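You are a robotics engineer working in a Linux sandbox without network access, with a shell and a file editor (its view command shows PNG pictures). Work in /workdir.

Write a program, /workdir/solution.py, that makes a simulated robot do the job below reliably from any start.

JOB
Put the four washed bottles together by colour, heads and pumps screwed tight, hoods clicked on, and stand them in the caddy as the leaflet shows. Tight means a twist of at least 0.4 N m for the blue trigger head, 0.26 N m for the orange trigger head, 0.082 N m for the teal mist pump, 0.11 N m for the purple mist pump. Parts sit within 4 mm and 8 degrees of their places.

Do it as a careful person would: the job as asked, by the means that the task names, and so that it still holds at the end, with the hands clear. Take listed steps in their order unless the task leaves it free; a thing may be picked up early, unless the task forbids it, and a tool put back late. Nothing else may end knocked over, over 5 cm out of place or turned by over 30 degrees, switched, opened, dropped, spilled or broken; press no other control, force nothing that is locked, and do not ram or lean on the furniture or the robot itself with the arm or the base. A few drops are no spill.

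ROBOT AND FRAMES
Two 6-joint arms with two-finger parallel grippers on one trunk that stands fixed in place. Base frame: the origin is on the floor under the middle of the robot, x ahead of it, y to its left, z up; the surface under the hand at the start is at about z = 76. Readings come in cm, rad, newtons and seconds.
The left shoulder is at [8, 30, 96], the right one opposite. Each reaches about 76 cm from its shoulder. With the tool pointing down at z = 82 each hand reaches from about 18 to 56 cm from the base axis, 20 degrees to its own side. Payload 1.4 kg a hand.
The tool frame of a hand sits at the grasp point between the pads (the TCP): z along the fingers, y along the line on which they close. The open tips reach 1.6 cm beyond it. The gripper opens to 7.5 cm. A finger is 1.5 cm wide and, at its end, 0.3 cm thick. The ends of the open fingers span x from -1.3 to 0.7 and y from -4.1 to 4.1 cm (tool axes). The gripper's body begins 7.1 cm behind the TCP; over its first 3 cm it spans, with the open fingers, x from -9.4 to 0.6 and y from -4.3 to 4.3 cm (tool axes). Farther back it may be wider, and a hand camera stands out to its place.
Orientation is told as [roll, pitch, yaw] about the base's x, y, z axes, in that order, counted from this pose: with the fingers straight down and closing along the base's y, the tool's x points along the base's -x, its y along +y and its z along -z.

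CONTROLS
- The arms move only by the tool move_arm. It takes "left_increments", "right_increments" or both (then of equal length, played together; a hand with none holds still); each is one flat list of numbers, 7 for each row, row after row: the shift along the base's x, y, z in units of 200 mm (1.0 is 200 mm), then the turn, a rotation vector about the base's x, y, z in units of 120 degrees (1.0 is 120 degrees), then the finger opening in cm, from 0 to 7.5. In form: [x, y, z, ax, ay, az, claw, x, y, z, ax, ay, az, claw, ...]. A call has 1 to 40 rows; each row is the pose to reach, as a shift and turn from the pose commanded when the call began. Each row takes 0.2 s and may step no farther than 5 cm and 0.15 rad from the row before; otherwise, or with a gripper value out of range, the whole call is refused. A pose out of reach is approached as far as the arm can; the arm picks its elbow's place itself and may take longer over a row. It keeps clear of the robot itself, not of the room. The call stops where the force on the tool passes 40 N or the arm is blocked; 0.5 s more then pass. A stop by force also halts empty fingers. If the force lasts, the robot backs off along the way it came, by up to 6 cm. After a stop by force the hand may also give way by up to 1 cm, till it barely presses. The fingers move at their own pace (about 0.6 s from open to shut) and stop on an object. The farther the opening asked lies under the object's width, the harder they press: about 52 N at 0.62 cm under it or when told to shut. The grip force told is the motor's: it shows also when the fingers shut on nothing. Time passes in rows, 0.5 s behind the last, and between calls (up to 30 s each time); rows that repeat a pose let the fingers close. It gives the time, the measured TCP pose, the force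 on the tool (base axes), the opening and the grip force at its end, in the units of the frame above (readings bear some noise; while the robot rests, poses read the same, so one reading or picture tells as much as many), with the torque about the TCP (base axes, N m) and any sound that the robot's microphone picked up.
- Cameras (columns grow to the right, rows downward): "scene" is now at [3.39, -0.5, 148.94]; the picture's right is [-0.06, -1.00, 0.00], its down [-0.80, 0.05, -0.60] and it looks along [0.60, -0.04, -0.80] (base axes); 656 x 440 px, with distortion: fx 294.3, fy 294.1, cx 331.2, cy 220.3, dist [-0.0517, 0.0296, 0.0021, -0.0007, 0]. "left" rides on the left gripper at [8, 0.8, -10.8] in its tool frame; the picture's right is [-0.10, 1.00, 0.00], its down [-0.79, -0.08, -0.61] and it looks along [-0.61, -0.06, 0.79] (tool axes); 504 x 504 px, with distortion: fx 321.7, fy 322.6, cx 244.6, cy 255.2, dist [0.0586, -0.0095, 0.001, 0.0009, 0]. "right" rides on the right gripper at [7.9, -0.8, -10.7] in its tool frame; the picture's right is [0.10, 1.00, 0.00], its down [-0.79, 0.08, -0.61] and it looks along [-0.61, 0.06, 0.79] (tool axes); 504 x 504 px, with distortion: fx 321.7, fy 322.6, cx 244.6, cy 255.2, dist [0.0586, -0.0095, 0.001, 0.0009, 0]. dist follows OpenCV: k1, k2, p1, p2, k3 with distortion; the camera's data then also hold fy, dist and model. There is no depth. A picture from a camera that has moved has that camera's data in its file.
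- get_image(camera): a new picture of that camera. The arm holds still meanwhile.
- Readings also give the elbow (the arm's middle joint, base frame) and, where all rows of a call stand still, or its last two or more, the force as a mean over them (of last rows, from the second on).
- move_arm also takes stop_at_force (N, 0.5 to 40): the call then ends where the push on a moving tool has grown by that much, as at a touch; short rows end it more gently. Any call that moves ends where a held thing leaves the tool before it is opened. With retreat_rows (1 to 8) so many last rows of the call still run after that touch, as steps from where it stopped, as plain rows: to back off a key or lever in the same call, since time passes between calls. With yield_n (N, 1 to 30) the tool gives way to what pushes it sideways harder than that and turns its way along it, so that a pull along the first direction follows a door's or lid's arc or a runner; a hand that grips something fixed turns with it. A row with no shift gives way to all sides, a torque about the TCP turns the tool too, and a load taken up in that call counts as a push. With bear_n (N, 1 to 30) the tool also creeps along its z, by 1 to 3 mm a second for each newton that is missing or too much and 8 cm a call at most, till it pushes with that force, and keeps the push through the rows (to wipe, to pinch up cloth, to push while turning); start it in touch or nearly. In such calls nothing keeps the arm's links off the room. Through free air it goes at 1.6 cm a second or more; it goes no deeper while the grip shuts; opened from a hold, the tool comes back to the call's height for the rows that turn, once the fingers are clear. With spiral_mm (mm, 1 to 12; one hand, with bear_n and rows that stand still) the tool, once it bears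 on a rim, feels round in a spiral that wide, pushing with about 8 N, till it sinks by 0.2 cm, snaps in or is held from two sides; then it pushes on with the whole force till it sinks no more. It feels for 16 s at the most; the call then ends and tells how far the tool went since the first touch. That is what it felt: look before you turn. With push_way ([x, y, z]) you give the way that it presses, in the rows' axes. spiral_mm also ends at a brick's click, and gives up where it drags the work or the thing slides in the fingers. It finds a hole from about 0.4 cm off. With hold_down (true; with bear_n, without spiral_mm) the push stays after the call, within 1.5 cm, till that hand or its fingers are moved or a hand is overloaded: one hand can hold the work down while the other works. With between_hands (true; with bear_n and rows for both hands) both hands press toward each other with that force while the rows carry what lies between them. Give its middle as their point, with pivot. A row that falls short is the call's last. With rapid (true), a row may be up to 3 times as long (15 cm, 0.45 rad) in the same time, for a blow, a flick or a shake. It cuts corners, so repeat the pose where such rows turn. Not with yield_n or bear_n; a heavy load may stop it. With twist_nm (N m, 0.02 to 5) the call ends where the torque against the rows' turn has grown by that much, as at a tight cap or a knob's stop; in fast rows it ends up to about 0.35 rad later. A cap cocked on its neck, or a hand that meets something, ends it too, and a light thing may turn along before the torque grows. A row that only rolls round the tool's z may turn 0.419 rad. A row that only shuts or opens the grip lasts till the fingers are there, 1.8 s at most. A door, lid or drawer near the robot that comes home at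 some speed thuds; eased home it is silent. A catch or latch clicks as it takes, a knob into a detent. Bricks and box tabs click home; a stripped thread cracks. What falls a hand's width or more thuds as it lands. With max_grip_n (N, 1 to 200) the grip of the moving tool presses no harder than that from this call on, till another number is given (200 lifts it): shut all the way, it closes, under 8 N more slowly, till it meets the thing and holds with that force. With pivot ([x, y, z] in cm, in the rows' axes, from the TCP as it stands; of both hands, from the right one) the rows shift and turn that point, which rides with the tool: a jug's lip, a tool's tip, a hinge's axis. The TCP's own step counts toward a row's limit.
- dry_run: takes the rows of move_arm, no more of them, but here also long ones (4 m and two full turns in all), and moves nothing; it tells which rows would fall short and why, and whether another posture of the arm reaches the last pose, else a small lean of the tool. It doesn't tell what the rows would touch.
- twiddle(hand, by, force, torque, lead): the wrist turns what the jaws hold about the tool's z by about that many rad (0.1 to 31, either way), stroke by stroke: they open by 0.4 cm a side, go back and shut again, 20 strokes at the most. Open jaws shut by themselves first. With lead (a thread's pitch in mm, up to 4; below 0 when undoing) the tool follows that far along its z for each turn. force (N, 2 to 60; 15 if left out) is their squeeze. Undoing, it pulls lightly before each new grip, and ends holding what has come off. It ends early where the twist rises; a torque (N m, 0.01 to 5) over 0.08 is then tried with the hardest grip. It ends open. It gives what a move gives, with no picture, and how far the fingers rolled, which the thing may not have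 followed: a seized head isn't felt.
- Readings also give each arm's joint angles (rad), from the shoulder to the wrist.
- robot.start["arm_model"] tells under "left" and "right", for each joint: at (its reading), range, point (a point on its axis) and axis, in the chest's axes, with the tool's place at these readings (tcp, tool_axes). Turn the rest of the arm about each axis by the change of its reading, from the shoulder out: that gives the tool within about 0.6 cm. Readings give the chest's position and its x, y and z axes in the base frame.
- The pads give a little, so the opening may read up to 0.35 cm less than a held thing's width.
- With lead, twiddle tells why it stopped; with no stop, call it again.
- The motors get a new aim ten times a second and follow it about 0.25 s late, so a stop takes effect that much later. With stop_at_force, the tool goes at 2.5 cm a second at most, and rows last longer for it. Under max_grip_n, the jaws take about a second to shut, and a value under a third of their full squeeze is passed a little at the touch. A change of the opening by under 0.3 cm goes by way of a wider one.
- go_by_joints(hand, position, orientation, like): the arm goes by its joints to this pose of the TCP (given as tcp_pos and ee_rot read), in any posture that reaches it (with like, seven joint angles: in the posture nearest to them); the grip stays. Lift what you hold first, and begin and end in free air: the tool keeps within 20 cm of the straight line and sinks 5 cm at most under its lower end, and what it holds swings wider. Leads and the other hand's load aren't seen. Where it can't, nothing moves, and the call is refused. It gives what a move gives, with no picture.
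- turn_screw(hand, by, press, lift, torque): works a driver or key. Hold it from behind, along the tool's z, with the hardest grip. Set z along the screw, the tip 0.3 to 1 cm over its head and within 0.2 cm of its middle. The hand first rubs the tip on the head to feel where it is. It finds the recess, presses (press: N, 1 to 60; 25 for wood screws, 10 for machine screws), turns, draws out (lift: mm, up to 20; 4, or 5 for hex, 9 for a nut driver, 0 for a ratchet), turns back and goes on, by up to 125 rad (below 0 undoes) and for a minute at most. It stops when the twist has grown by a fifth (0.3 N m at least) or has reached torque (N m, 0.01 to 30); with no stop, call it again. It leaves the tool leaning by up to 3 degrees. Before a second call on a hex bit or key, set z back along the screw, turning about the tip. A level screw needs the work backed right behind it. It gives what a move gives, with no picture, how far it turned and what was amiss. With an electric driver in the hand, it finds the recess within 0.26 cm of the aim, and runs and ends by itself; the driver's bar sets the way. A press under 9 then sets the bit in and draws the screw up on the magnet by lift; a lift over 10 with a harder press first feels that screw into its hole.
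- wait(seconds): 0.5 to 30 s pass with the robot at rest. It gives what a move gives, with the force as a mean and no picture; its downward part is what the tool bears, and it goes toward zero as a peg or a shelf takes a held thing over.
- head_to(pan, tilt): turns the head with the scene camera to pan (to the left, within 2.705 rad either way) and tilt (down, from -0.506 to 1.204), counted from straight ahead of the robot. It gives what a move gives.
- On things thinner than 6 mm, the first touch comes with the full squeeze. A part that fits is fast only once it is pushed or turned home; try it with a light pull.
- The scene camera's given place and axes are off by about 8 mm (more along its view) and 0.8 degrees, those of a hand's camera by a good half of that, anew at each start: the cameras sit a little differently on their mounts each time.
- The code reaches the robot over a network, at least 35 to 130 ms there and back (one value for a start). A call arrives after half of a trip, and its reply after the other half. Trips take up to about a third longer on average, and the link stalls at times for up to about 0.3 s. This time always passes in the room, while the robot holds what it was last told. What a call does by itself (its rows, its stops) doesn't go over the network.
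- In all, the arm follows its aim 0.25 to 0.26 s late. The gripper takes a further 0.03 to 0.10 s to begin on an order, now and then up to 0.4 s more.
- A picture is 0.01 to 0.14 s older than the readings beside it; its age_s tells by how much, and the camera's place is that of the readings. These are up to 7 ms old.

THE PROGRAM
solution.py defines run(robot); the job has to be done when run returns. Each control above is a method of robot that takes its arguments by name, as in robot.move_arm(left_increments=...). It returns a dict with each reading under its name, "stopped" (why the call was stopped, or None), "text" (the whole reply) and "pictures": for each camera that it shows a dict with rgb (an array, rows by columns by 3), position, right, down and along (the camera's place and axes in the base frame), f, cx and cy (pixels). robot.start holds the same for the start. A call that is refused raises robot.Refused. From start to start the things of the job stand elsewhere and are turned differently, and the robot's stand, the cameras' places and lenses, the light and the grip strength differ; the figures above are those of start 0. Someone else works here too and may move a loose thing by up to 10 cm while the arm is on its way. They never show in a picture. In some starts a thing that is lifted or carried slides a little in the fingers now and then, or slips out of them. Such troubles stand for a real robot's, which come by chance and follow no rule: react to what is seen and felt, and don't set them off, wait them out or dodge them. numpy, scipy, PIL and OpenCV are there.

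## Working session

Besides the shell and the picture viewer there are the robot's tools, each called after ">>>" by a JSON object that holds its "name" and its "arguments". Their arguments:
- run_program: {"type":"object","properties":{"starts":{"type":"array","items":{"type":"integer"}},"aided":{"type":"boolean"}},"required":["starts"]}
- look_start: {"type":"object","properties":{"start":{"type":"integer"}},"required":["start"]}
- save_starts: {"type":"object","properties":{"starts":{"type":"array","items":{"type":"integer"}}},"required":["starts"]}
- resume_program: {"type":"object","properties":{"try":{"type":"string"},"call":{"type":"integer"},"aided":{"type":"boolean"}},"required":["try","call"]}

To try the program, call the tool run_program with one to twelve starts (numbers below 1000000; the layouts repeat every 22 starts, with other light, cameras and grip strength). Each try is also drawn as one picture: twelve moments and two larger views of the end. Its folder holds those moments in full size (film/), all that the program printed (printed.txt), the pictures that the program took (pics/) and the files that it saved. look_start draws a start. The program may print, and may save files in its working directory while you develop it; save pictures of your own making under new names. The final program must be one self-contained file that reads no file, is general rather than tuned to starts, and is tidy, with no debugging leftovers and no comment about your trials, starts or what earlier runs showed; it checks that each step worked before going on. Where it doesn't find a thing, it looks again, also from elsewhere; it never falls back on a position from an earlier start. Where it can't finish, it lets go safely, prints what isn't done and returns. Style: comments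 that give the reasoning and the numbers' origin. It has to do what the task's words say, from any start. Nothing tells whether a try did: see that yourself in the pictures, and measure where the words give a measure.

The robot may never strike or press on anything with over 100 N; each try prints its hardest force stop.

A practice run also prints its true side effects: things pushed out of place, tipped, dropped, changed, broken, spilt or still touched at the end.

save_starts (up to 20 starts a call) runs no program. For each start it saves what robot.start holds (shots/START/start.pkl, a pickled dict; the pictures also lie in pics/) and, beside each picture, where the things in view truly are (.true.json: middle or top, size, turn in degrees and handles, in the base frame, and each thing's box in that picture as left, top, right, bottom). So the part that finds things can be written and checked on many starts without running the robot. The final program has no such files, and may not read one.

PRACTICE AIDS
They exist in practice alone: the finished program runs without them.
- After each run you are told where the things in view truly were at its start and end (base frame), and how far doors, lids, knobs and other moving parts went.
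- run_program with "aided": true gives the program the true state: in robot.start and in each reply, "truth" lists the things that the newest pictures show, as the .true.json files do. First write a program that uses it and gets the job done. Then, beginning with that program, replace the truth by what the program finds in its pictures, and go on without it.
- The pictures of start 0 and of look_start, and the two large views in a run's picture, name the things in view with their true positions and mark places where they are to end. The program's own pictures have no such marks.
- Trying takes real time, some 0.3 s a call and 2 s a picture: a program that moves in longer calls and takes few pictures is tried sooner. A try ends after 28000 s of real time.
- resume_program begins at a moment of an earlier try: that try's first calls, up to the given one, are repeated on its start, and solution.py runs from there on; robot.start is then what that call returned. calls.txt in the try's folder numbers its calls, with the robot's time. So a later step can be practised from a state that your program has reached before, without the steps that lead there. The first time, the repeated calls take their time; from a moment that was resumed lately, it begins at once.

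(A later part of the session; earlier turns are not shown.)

```bash
cd /workdir; mkdir -p v; python3 - <<'E'
import cv2,numpy as np
im=cv2.imread('shots/0/pics/000_scene.png')
c=im[90:340,160:490]
cv2.imwrite('v/a.png',cv2.resize(c,None,fx=4,fy=4,interpolation=cv2.INTER_CUBIC))
E
```

```text
(no output)
```

View /workdir/v/a.png

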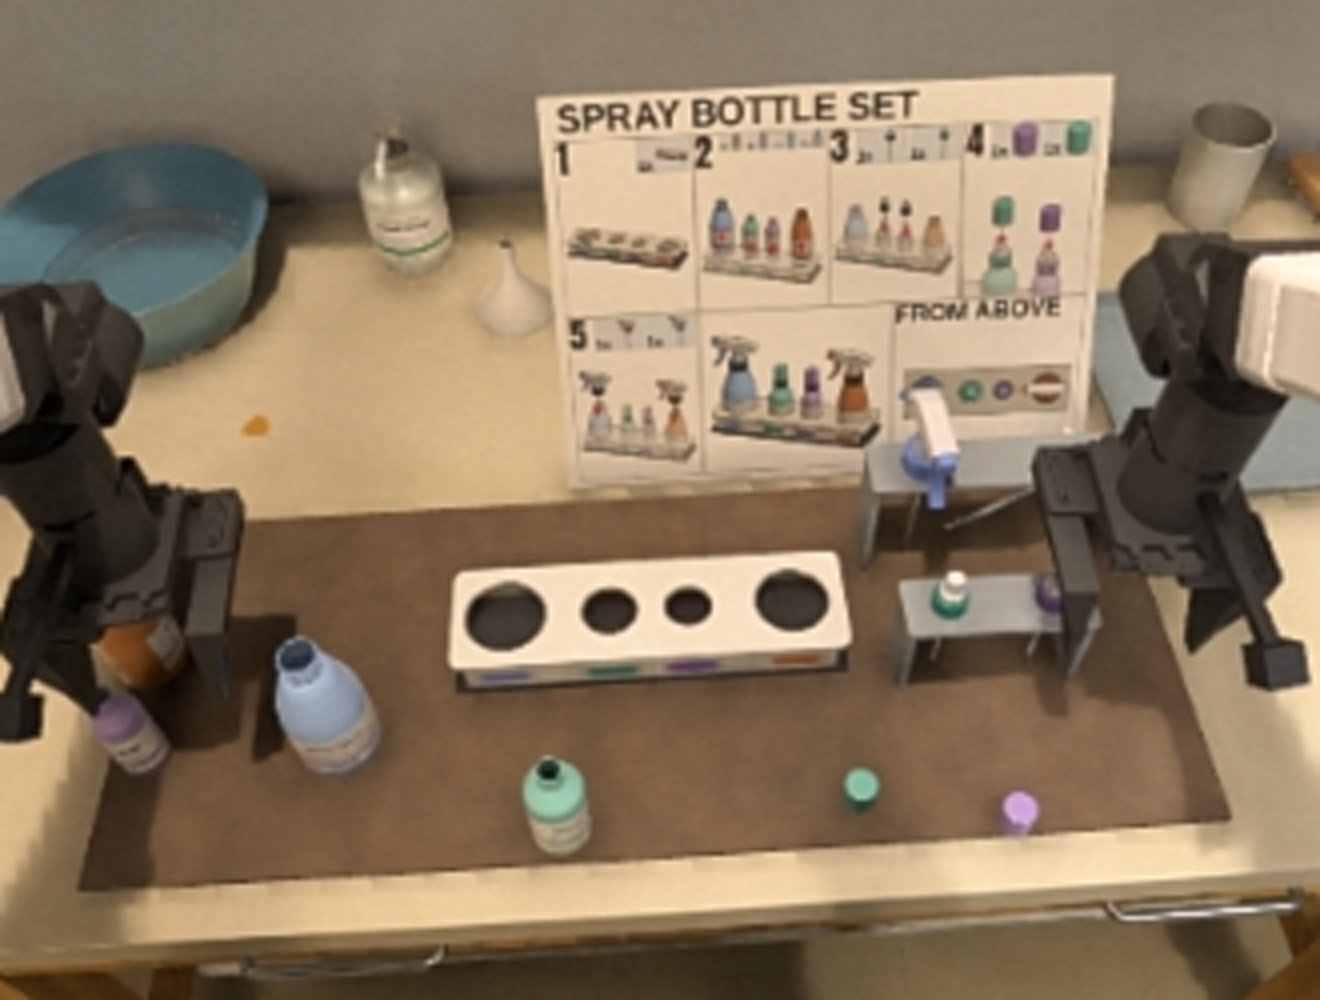

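```bash
cd /workdir; python3 - <<'E'
import cv2,numpy as np
for k in range(4):
    ims=[]
    for s in range(k*6,min(22,k*6+6)):
        im=cv2.imread(f'shots/{s}/pics/000_scene.png')
        c=cv2.resize(im[90:360,110:570],None,fx=2,fy=2,interpolation=cv2.INTER_CUBIC)
        cv2.putText(c,str(s),(10,30),0,1,(0,0,255),2)
        ims.append(c)
    while len(ims)<6: ims.append(ims[-1]*0)
    cv2.imwrite(f'v/m{k}.png',np.vstack([np.hstack(ims[i:i+2]) for i in (0,2,4)]))
E
```

```text
(no output)
```

View /workdir/v/m0.png

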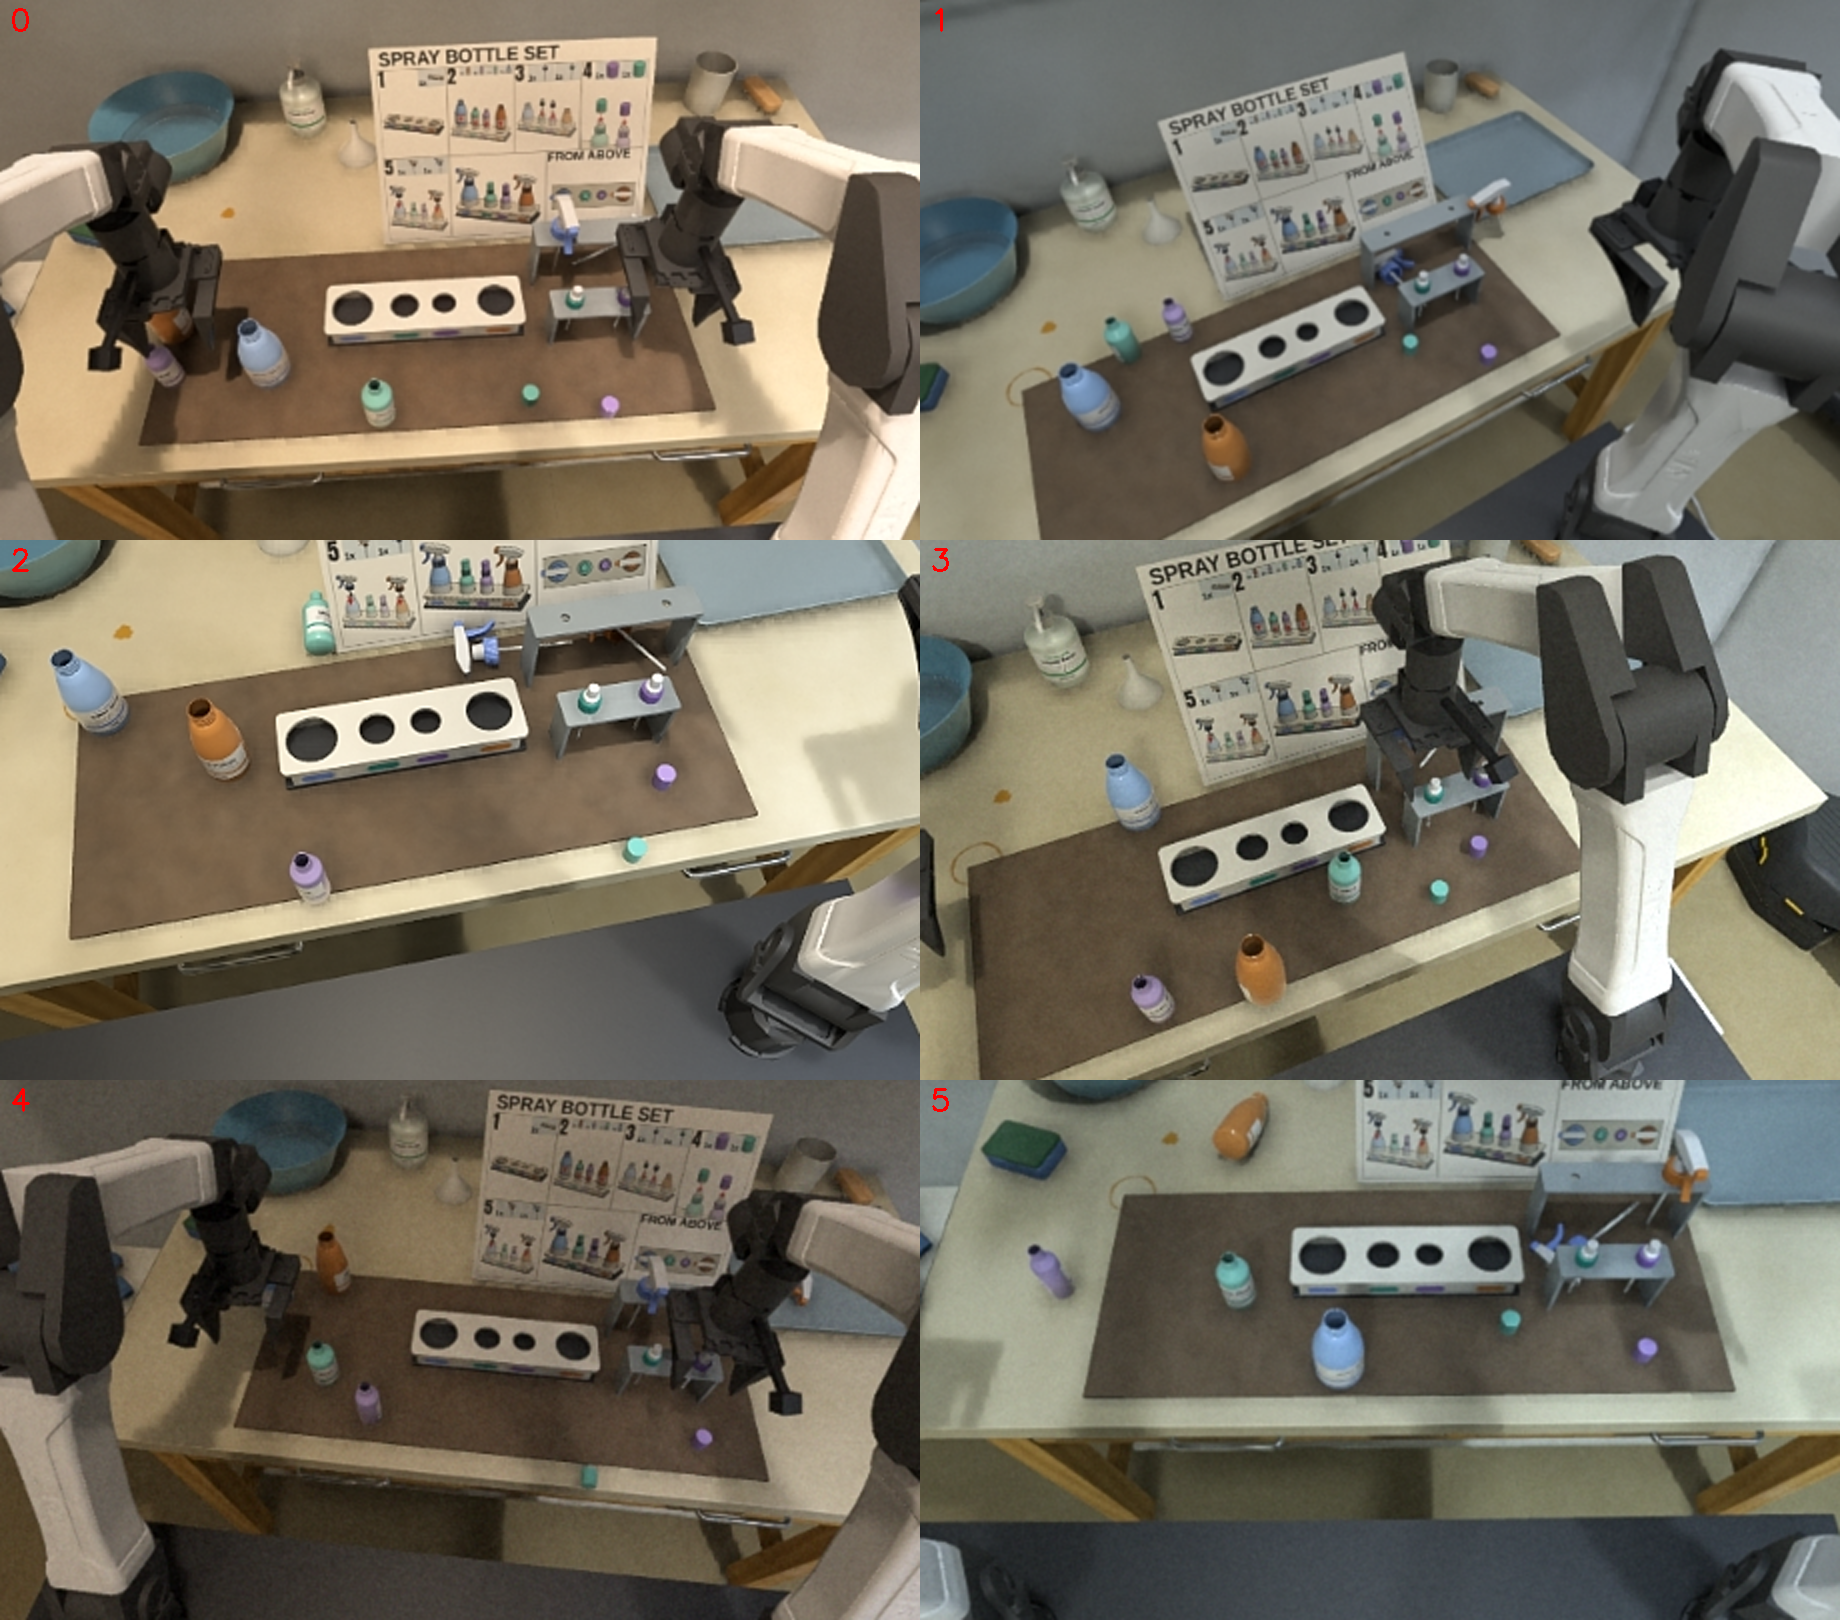

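View /workdir/v/m1.png

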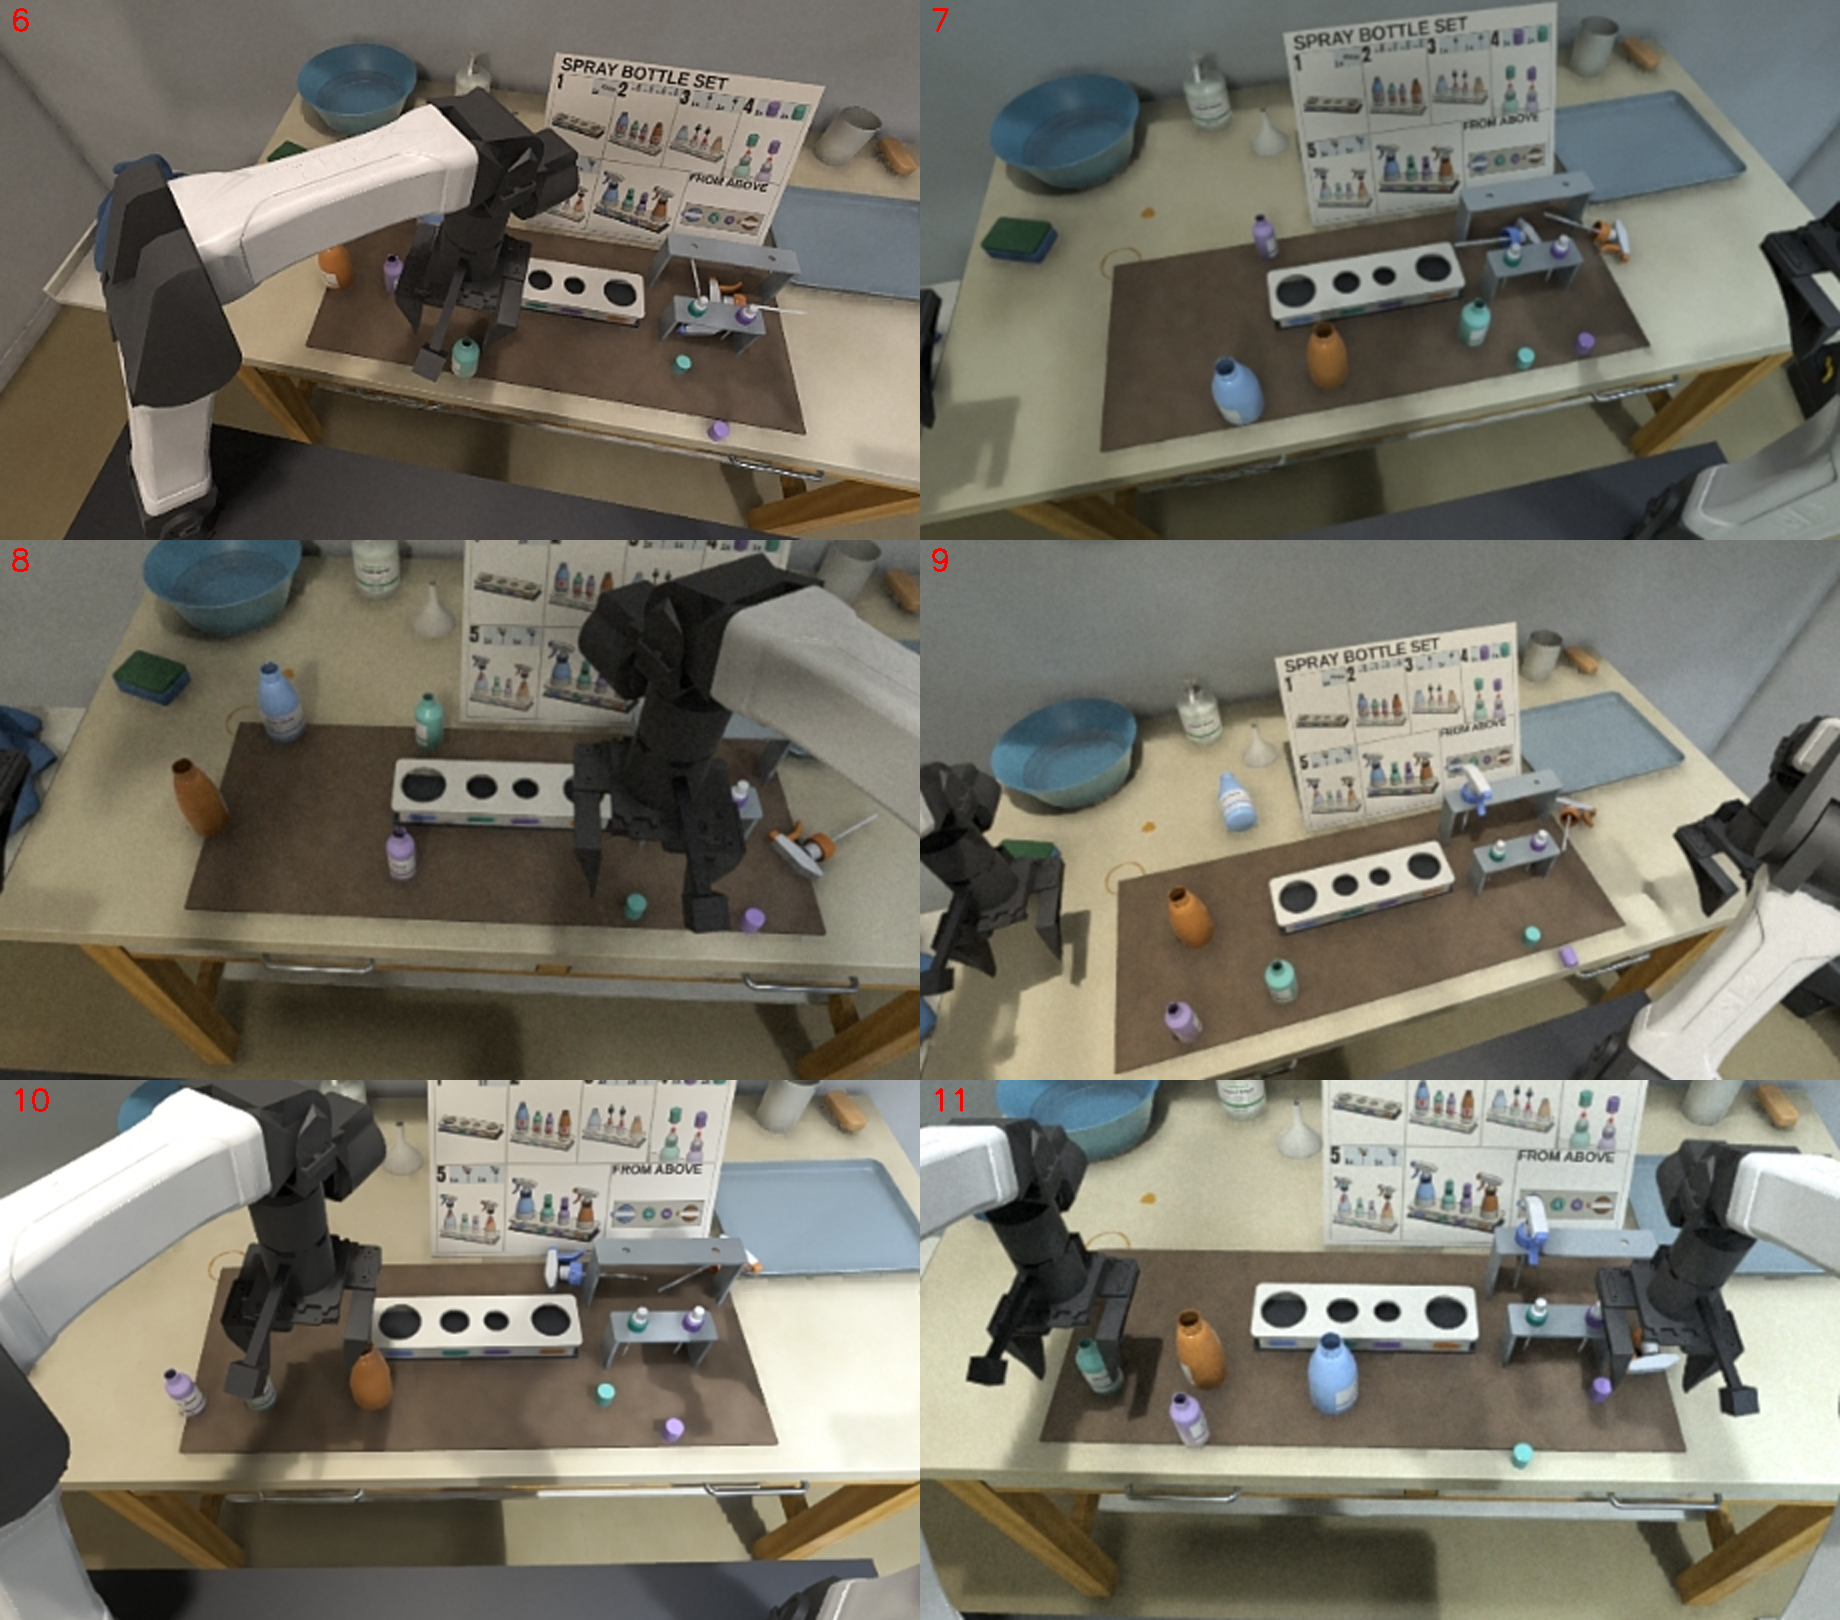

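View /workdir/v/m2.png

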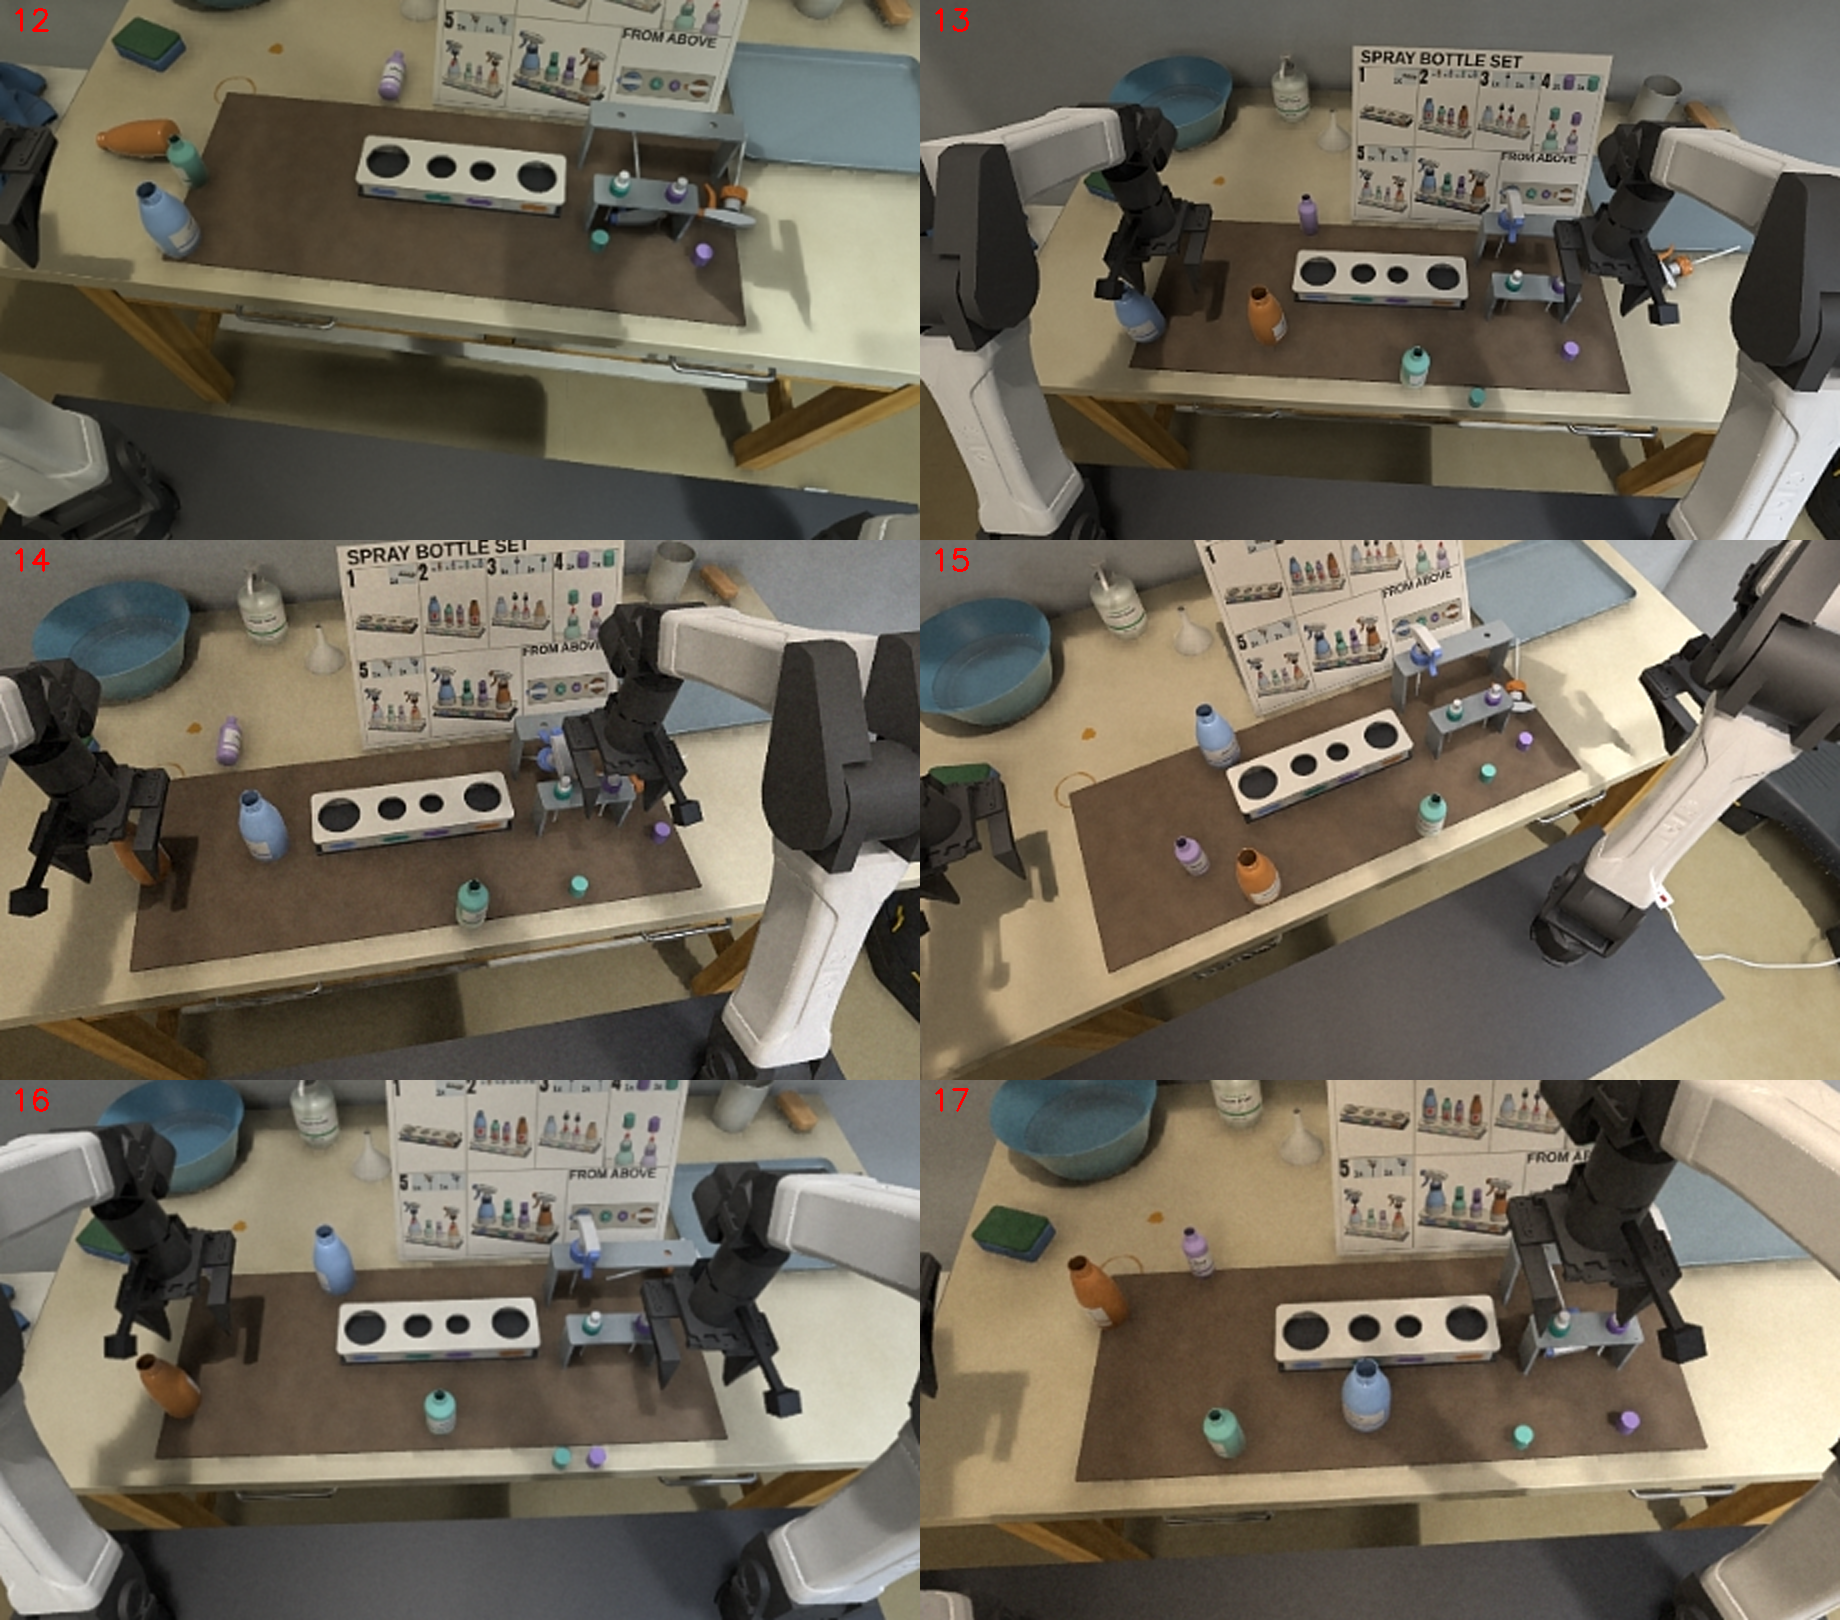

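View /workdir/v/m3.png

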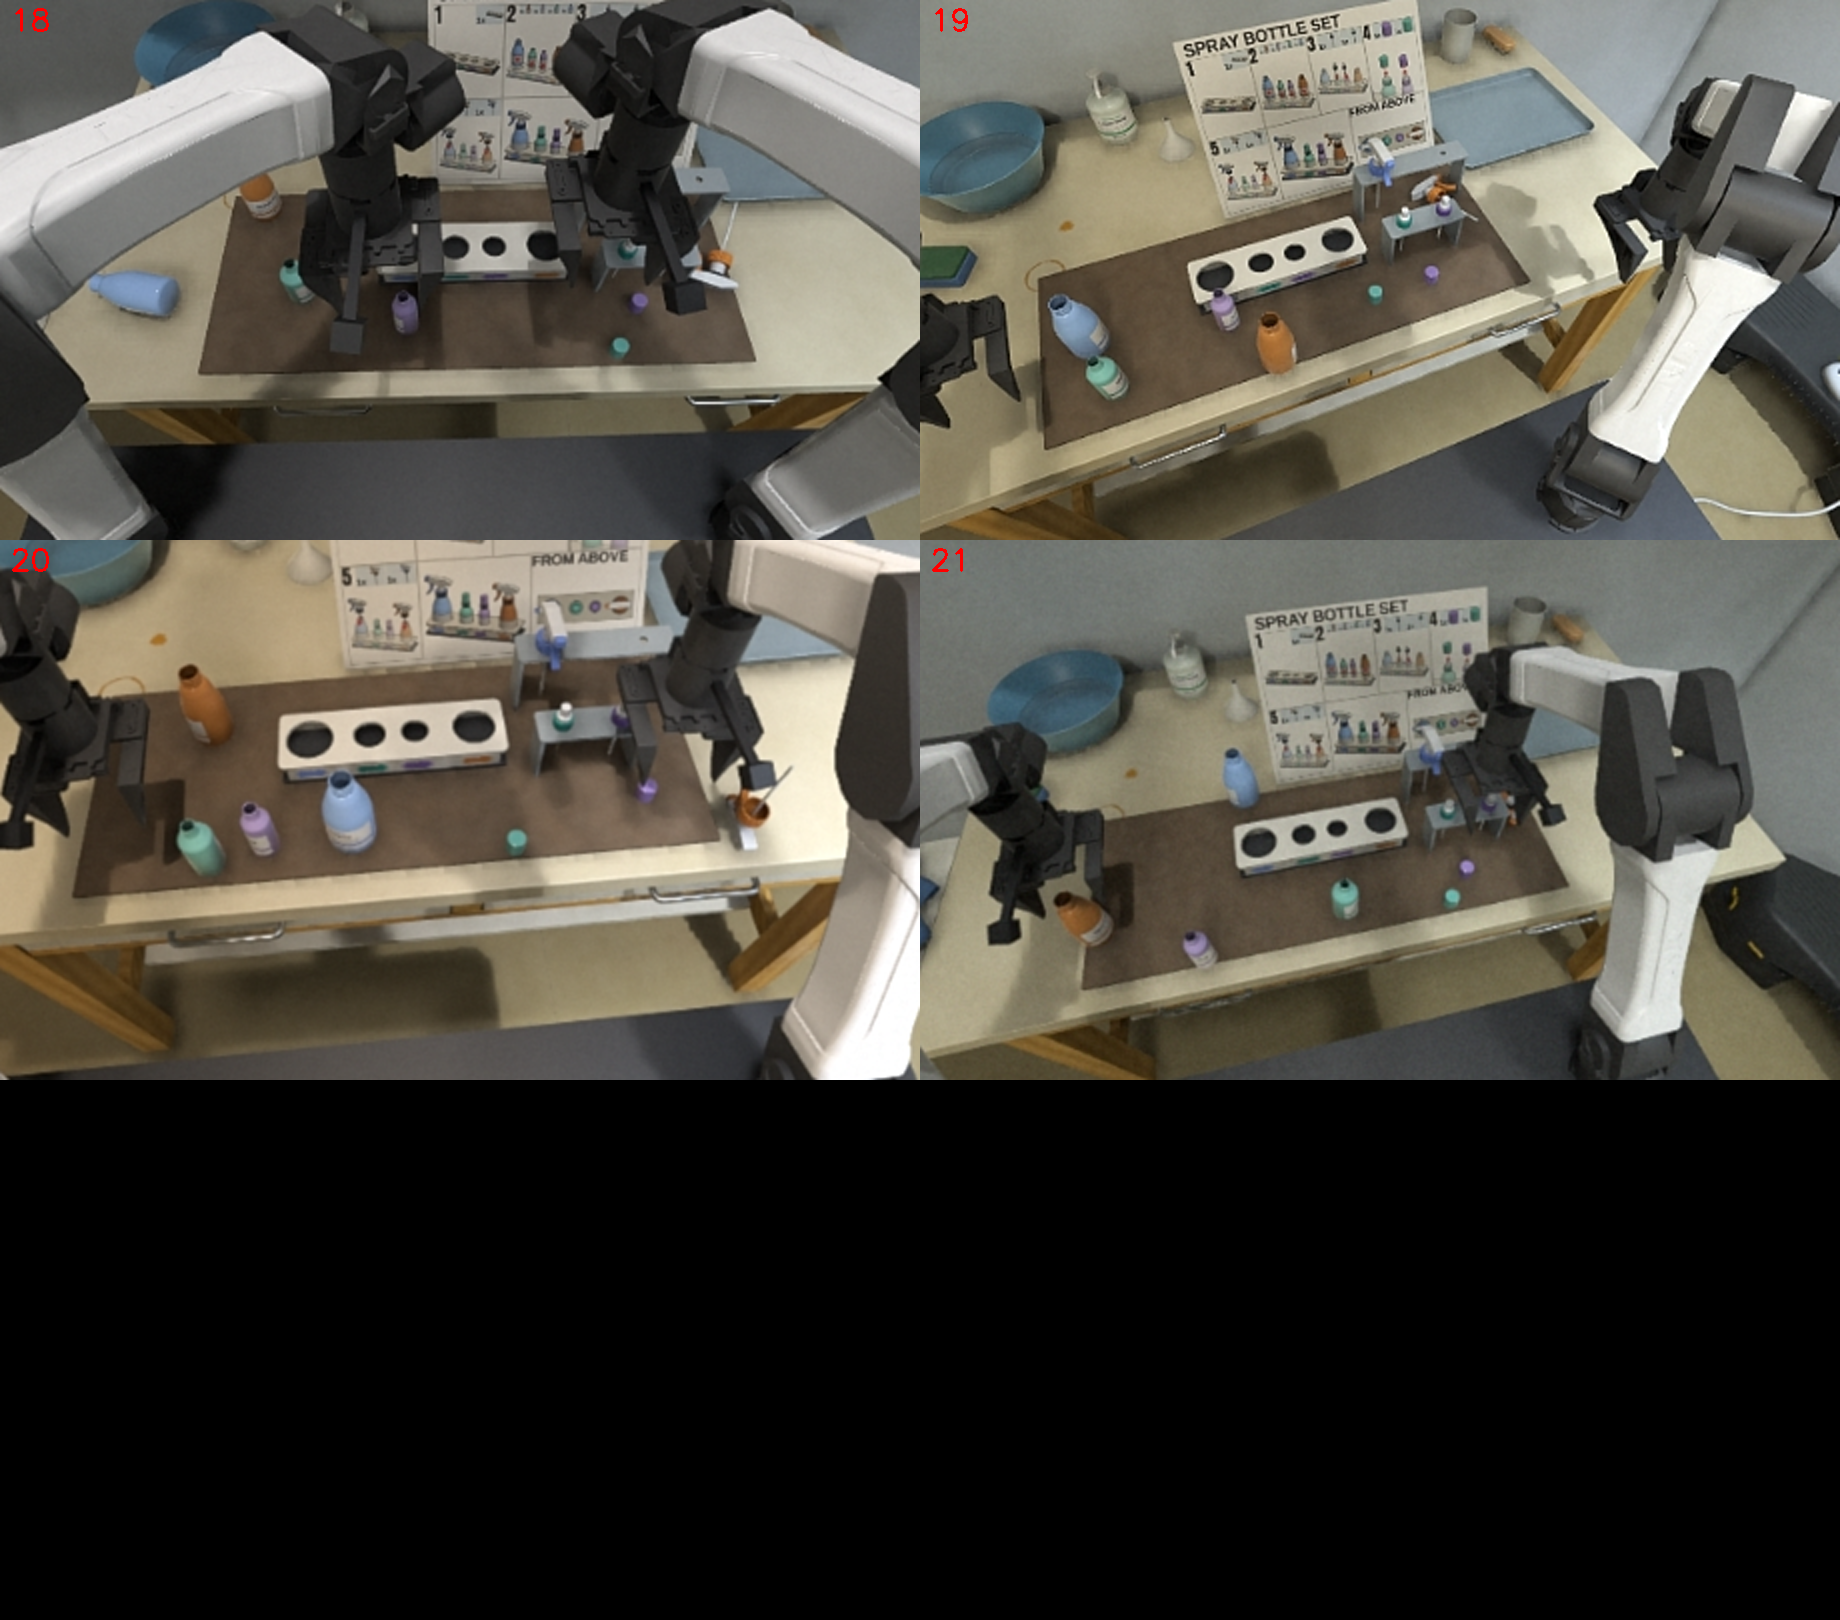

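>>> {"name": "look_start", "arguments": {"start": 2}}

```text
t: 0.0
left_tcp_pos: [28.2, 42.96, 99.23]
left_ee_rot: [0.007, 0.0, 0.003]
left_ft_force: [-0.2, 0.1, 0.1]
left_torque: [0.0, -0.02, 0.04]
left_opening: 7.51
left_grip_force: 0.0
left_joint angles: [-0.452, 0.087, 0.0, 1.686, 1.365, 1.576, -0.447]
left_elbow: [9.91, 31.9, 122.3]
right_tcp_pos: [23.43, -49.01, 101.48]
right_ee_rot: [-0.011, 0.0, -0.003]
right_ft_force: [-0.3, 0.6, -0.6]
right_torque: [-0.02, 0.01, 0.05]
right_opening: 7.51
right_grip_force: 0.0
right_joint angles: [-0.712, 0.066, 0.0, 1.618, 1.449, 1.578, -0.709]
right_elbow: [8.8, -32.5, 122.3]
chest position: [-0.0, -0.0, 96.01]
chest axes: [[1.0, -0.0004, 0.0], [0.0004, 1.0, 0.0], [0.0, 0.0, 1.0]]
head pan, tilt: [-0.187, 1.124]
pictures: runs/003_start2/pics/000_scene.png, runs/003_start2/pics/000_right.png, runs/003_start2/pics/000_left.png
```

```bash
cd /workdir; python3 - <<'E'
import pickle,numpy as np
for s in range(22):
    d=pickle.load(open(f'shots/{s}/start.pkl','rb'))
    p=d['pictures']['scene'];l=d['pictures']['left'];r=d['pictures']['right']
    print(s,d['left_tcp_pos'],d['left_ee_rot'],d['right_tcp_pos'],d['right_ee_rot'],d['head pan, tilt'],p['position'],p['f'],p['rgb'].shape[:2],l['f'],r['f'],l['rgb'].shape[:2],d['chest position'],d['left_opening'])
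E
```

```text
0 [39.98, 30.11, 88.5] [0.001, -0.005, 0.0] [39.91, -30.0, 88.44] [0.003, 0.001, 0.002] [-0.063, 0.93] [  3.39  -0.5  148.94] 294.3 (440, 656) 321.7 321.7 (504, 504) [-0.01, 0.0, 95.99] 7.5
1 [30.29, 38.83, 99.31] [0.007, 0.002, 0.002] [19.76, -51.96, 99.34] [-0.009, 0.004, -0.002] [-0.475, 0.84] [  3.02  -3.92 149.69] 278.0 (440, 656) 321.7 321.7 (504, 504) [0.02, -0.0, 96.01] 7.5
2 [28.2, 42.96, 99.23] [0.007, 0.0, 0.003] [23.43, -49.01, 101.48] [-0.011, 0.0, -0.003] [-0.187, 1.124] [  1.88  -1.23 147.51] 348.2 (440, 656) 321.7 321.7 (504, 504) [-0.0, -0.0, 96.01] 7.51
3 [39.93, 29.99, 88.52] [0.003, -0.005, -0.002] [39.87, -30.0, 88.44] [0.003, 0.0, 0.002] [-0.401, 0.956] [  2.62  -3.06 148.73] 316.4 (440, 656) 321.7 321.7 (504, 504) [0.03, 0.0, 96.01] 7.5
4 [40.01, 30.1, 88.5] [0.005, -0.007, -0.002] [39.94, -30.08, 88.45] [-0.002, -0.004, 0.002] [0.098, 0.984] [  3.01   0.74 148.52] 270.2 (440, 656) 321.7 321.7 (504, 504) [0.0, -0.01, 95.99] 7.51
5 [27.93, 43.97, 99.25] [0.007, 0.0, 0.004] [24.23, -48.83, 99.35] [-0.011, 0.002, -0.003] [-0.003, 1.087] [ 2.2900e+00 -3.0000e-02  1.4776e+02] 332.9 (440, 656) 321.7 321.7 (504, 504) [-0.0, 0.0, 96.01] 7.5
6 [27.19, 3.55, 99.34] [-0.002, -0.006, -0.002] [21.37, -51.07, 102.29] [-0.012, 0.003, -0.003] [0.182, 0.983] [  2.93   1.39 148.53] 251.0 (440, 656) 321.7 321.7 (504, 504) [-0.01, 0.01, 96.01] 7.5
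7 [30.15, 39.06, 99.03] [0.007, 0.004, 0.002] [20.0, -51.89, 99.32] [-0.011, -0.002, -0.004] [-0.202, 0.935] [  3.21  -1.6  148.89] 284.7 (440, 656) 321.7 321.7 (504, 504) [-0.0, 0.01, 96.01] 7.5
8 [28.27, 43.06, 99.29] [0.01, -0.002, 0.002] [30.08, -14.49, 99.36] [0.006, 0.0, 0.002] [0.045, 0.953] [  3.25   0.36 148.76] 336.1 (440, 656) 321.7 321.7 (504, 504) [-0.01, -0.02, 96.0] 7.49
9 [40.01, 30.02, 88.49] [0.003, -0.007, -0.004] [22.16, -61.34, 88.55] [-0.01, 0.0, -0.002] [-0.276, 0.86] [  3.53  -2.29 149.51] 256.4 (440, 656) 321.7 321.7 (504, 504) [-0.01, 0.01, 95.99] 7.5
10 [31.43, 11.63, 99.34] [0.0, -0.005, -0.001] [24.77, -47.22, 101.3] [-0.011, 0.0, -0.003] [0.003, 1.007] [2.8800e+00 3.0000e-02 1.4834e+02] 309.4 (440, 656) 321.7 321.7 (504, 504) [0.01, -0.0, 96.0] 7.49
11 [40.03, 30.09, 88.5] [0.003, -0.007, 0.0] [39.86, -30.07, 88.45] [-0.004, 0.0, 0.002] [0.01, 0.969] [3.1500e+00 8.0000e-02 1.4864e+02] 340.9 (440, 656) 321.7 321.7 (504, 504) [0.02, 0.01, 95.99] 7.49
12 [25.2, 47.12, 99.14] [0.005, 0.002, 0.002] [26.79, -45.24, 99.27] [-0.007, 0.006, -0.002] [0.129, 1.072] [  2.34   0.91 147.87] 314.7 (440, 656) 321.7 321.7 (504, 504) [-0.0, 0.01, 96.0] 7.5
13 [39.98, 29.98, 88.51] [-0.005, -0.005, -0.002] [39.99, -30.07, 88.43] [-0.004, -0.003, 0.002] [0.066, 0.937] [  3.35   0.53 148.89] 251.9 (440, 656) 321.7 321.7 (504, 504) [0.01, 0.01, 96.01] 7.49
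14 [39.72, 30.07, 88.51] [0.003, 0.007, -0.002] [39.85, -30.08, 88.46] [-0.002, 0.0, 0.0] [-0.157, 0.967] [  3.07  -1.22 148.66] 295.9 (440, 656) 321.7 321.7 (504, 504) [-0.0, -0.02, 96.01] 7.5
15 [39.86, 30.09, 88.51] [0.003, -0.002, -0.002] [21.14, -61.8, 88.6] [-0.012, 0.0, -0.003] [-0.431, 1.084] [  1.68  -2.88 147.78] 262.7 (440, 656) 321.7 321.7 (504, 504) [0.0, 0.01, 96.02] 7.49
16 [39.74, 30.06, 88.52] [0.002, 0.005, -0.002] [30.82, -30.05, 88.42] [-0.002, -0.002, 0.002] [-0.035, 1.04] [  2.63  -0.25 148.09] 282.2 (440, 656) 321.7 321.7 (504, 504) [0.0, -0.01, 96.0] 7.5
17 [29.43, 41.0, 99.16] [0.007, -0.002, 0.004] [32.72, -22.07, 99.36] [0.0, 0.0, 0.002] [-0.063, 1.04] [  2.63  -0.46 148.1 ] 315.3 (440, 656) 321.7 321.7 (504, 504) [-0.01, -0.01, 95.99] 7.5
18 [26.63, 5.99, 99.37] [-0.004, 0.002, -0.003] [28.92, -16.73, 99.36] [0.005, 0.0, 0.0] [-0.021, 1.035] [  2.67  -0.16 148.13] 271.9 (440, 656) 321.7 321.7 (504, 504) [0.0, -0.02, 95.99] 7.5
19 [39.86, 30.0, 88.51] [0.002, 0.0, -0.004] [27.04, -58.57, 88.5] [-0.008, 0.002, -0.002] [-0.389, 0.92] [  2.87  -3.06 149.02] 265.0 (440, 656) 321.7 321.7 (504, 504) [0.01, -0.01, 96.0] 7.49
20 [39.98, 30.03, 88.48] [-0.001, -0.005, 0.0] [39.96, -30.09, 88.43] [-0.004, -0.003, 0.002] [-0.08, 1.018] [  2.78  -0.59 148.27] 347.0 (440, 656) 321.7 321.7 (504, 504) [0.01, 0.0, 96.03] 7.49
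21 [39.94, 30.02, 88.48] [0.004, -0.002, -0.004] [40.01, -30.03, 88.45] [0.0, -0.005, 0.002] [-0.227, 0.927] [  3.23  -1.81 148.97] 250.0 (440, 656) 321.7 321.7 (504, 504) [-0.02, -0.01, 96.01] 7.5
```

View /workdir/runs/003_start2/pics/000_scene.png

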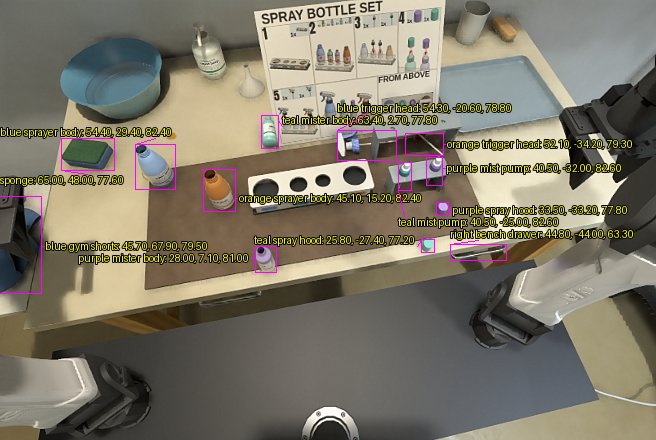

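```bash
cd /workdir; pip list 2>/dev/null | head -40; which gcc g++ cc; mkdir -p dev; cat > dev/kin.py <<'E'
import numpy as np
from scipy.spatial.transform import Rotation as Rot
R0=np.diag([-1.,1,-1])
def rot(v): return Rot.from_rotvec(v).as_matrix()
def rvec(R): return Rot.from_matrix(R).as_rotvec()
def unit(v): v=np.asarray(v,float); return v/np.linalg.norm(v)
def Rx(a): return rot([a,0,0])
def Ry(a): return rot([0,a,0])
def Rz(a): return rot([0,0,a])
def from_rpy(e): return Rot.from_euler('xyz',e).as_matrix()@R0
def to_rpy(R): return Rot.from_matrix(R@R0.T).as_euler('xyz')
SIDE={'left':1,'right':-1}
LO=np.array([-2.583,-1.536,0.035,-1.536,0.035,-2.059]);HI=np.array([3.019,2.059,3.054,1.536,3.107,2.059])
L1,L2,OFF,L3=26.4,25.22,0.2402,7.39
WR=np.array([-4.37,0,-16.66])
def ik(side,p,R):
    s=SIDE[side]
    W=p+R@WR
    d=W[:2]-[6,30*s]; az=np.arctan2(d[1],d[0])
    Rl=Rz(-az)@R; z=Rl[:,2]
    pitch=np.arctan2(z[0],z[2])%(2*np.pi)
    lat=np.arcsin(np.clip(z[1],-1,1))
    M=(Ry(pitch-np.pi)@Rx(lat)).T@Rl@R0.T
    roll=np.arctan2(M[1,0],M[0,0])
    r=np.hypot(*d)-2-L3*np.sin(pitch); h=W[2]-96-L3*np.cos(pitch)
    D=np.hypot(r,h)
    c=(D*D-L1*L1-L2*L2)/(2*L1*L2)
    if abs(c)>1: return None
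    e=np.arccos(c)
    q1=np.arctan2(r,h)-np.arctan2(L2*np.sin(e),L1+L2*np.cos(e))
    q3=e+OFF
    return np.array([-s*az,q1,q3,pitch-q1-q3,np.pi/2+s*lat,s*roll])
def fk(side,q):
    s=SIDE[side]; az=-s*q[0]; pitch=q[1]+q[2]+q[3]
    A=Rz(az); dirn=lambda a:np.array([np.sin(a),0,np.cos(a)])
    W=np.array([6,30*s,96])+A@(np.array([2,0,0])+L1*dirn(q[1])+L2*dirn(q[1]+q[2]-OFF)+L3*dirn(pitch))
    R=A@Ry(pitch-np.pi)@Rx(s*(q[4]-np.pi/2))@Rz(s*q[5])@R0
    return W-R@WR,R
if __name__=='__main__':
    import pickle
    np.set_printoptions(precision=3,suppress=True)
    for s in [0,1,6,9,18]:
        d=pickle.load(open(f'shots/{s}/start.pkl','rb'))
        for h in SIDE:
            q=np.delete(d[h+'_joint angles'],2)
            p,R=fk(h,q)
            print(s,h,p-d[h+'_tcp_pos'],to_rpy(R)-d[h+'_ee_rot'],ik(h,np.array(d[h+'_tcp_pos']),from_rpy(d[h+'_ee_rot']))-q)
E
python3 dev/kin.py
cat > solution.py <<'E'
import sys,os,time
sys.path.insert(0,'/workdir/dev')
import numpy as np
def run(robot):
    print(os.getcwd(),os.listdir('.'),os.path.exists('/workdir/dev/kin.py'),os.cpu_count(),sys.version)
    print([k for k in dir(robot) if not k.startswith('_')])
    print(robot.start.keys()); print(robot.start.get('truth'))
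    t=time.time()
    r=robot.move_arm(left_increments=[0,0,.2,0,0,0,7.5],right_increments=[0,0,.2,0,0,0,7.5])
    print(time.time()-t,r.keys(),r['pictures'].keys()); print(r['text'])
    t=time.time()
    r=robot.get_image(camera='left')
    print(time.time()-t,r.keys(),r['pictures'].keys()); print(r['text'])
    t=time.time()
    r=robot.wait(seconds=10)
    print(time.time()-t,r.keys()); print(r['text'])
    t=time.time()
    r=robot.dry_run(left_increments=[2,0,.2,0,0,0,7.5])
    print(time.time()-t,r.keys()); print(r['text'])
    t=time.time()
    r=robot.move_arm(left_increments=sum([[0,0,.01*i,0,0,0,7.5] for i in range(40)],[]))
    print(time.time()-t,r.keys()); print(r['text'])
E
```

```text
0 left [ 0.001  0.003 -0.034] [ 0.001  0.001 -0.   ] [-0.    -0.002  0.001 -0.001 -0.001 -0.   ]
0 right [ 0.008 -0.018 -0.029] [ 0.001 -0.001 -0.001] [ 0.001 -0.    -0.001  0.002  0.001 -0.   ]
1 left [-0.028  0.041 -0.013] [-0.     0.     0.002] [ 0.002 -0.    -0.001  0.     0.    -0.   ]
1 right [0.082 0.014 0.001] [ 0.    -0.002  0.001] [-0.002 -0.     0.001  0.001  0.002 -0.001]
6 left [-0.011  0.047 -0.02 ] [0.001 0.002 0.   ] [ 0.001 -0.    -0.001 -0.001  0.001  0.001]
6 right [ 0.071  0.022 -0.023] [ 0.    -0.     0.001] [-0.002 -0.001  0.     0.001  0.    -0.001]
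9 left [ 0.058 -0.026  0.028] [ 0.    -0.002 -0.   ] [-0.001 -0.     0.002 -0.    -0.    -0.001]
9 right [ 0.015  0.023 -0.001] [ 0.001  0.    -0.   ] [-0.001 -0.     0.    -0.001  0.    -0.001]
18 left [ 0.015  0.022 -0.01 ] [ 0.    -0.001 -0.001] [ 0.     0.    -0.001  0.001 -0.     0.001]
18 right [ 0.025 -0.009 -0.036] [-0.001  0.     0.001] [ 0.    -0.001 -0.     0.001 -0.001  0.001]which: no gcc in (/usr/local/sbin:/usr/local/bin:/usr/sbin:/usr/bin:/sbin:/bin)
which: no g++ in (/usr/local/sbin:/usr/local/bin:/usr/sbin:/usr/bin:/sbin:/bin)
which: no cc in (/usr/local/sbin:/usr/local/bin:/usr/sbin:/usr/bin:/sbin:/bin)
```

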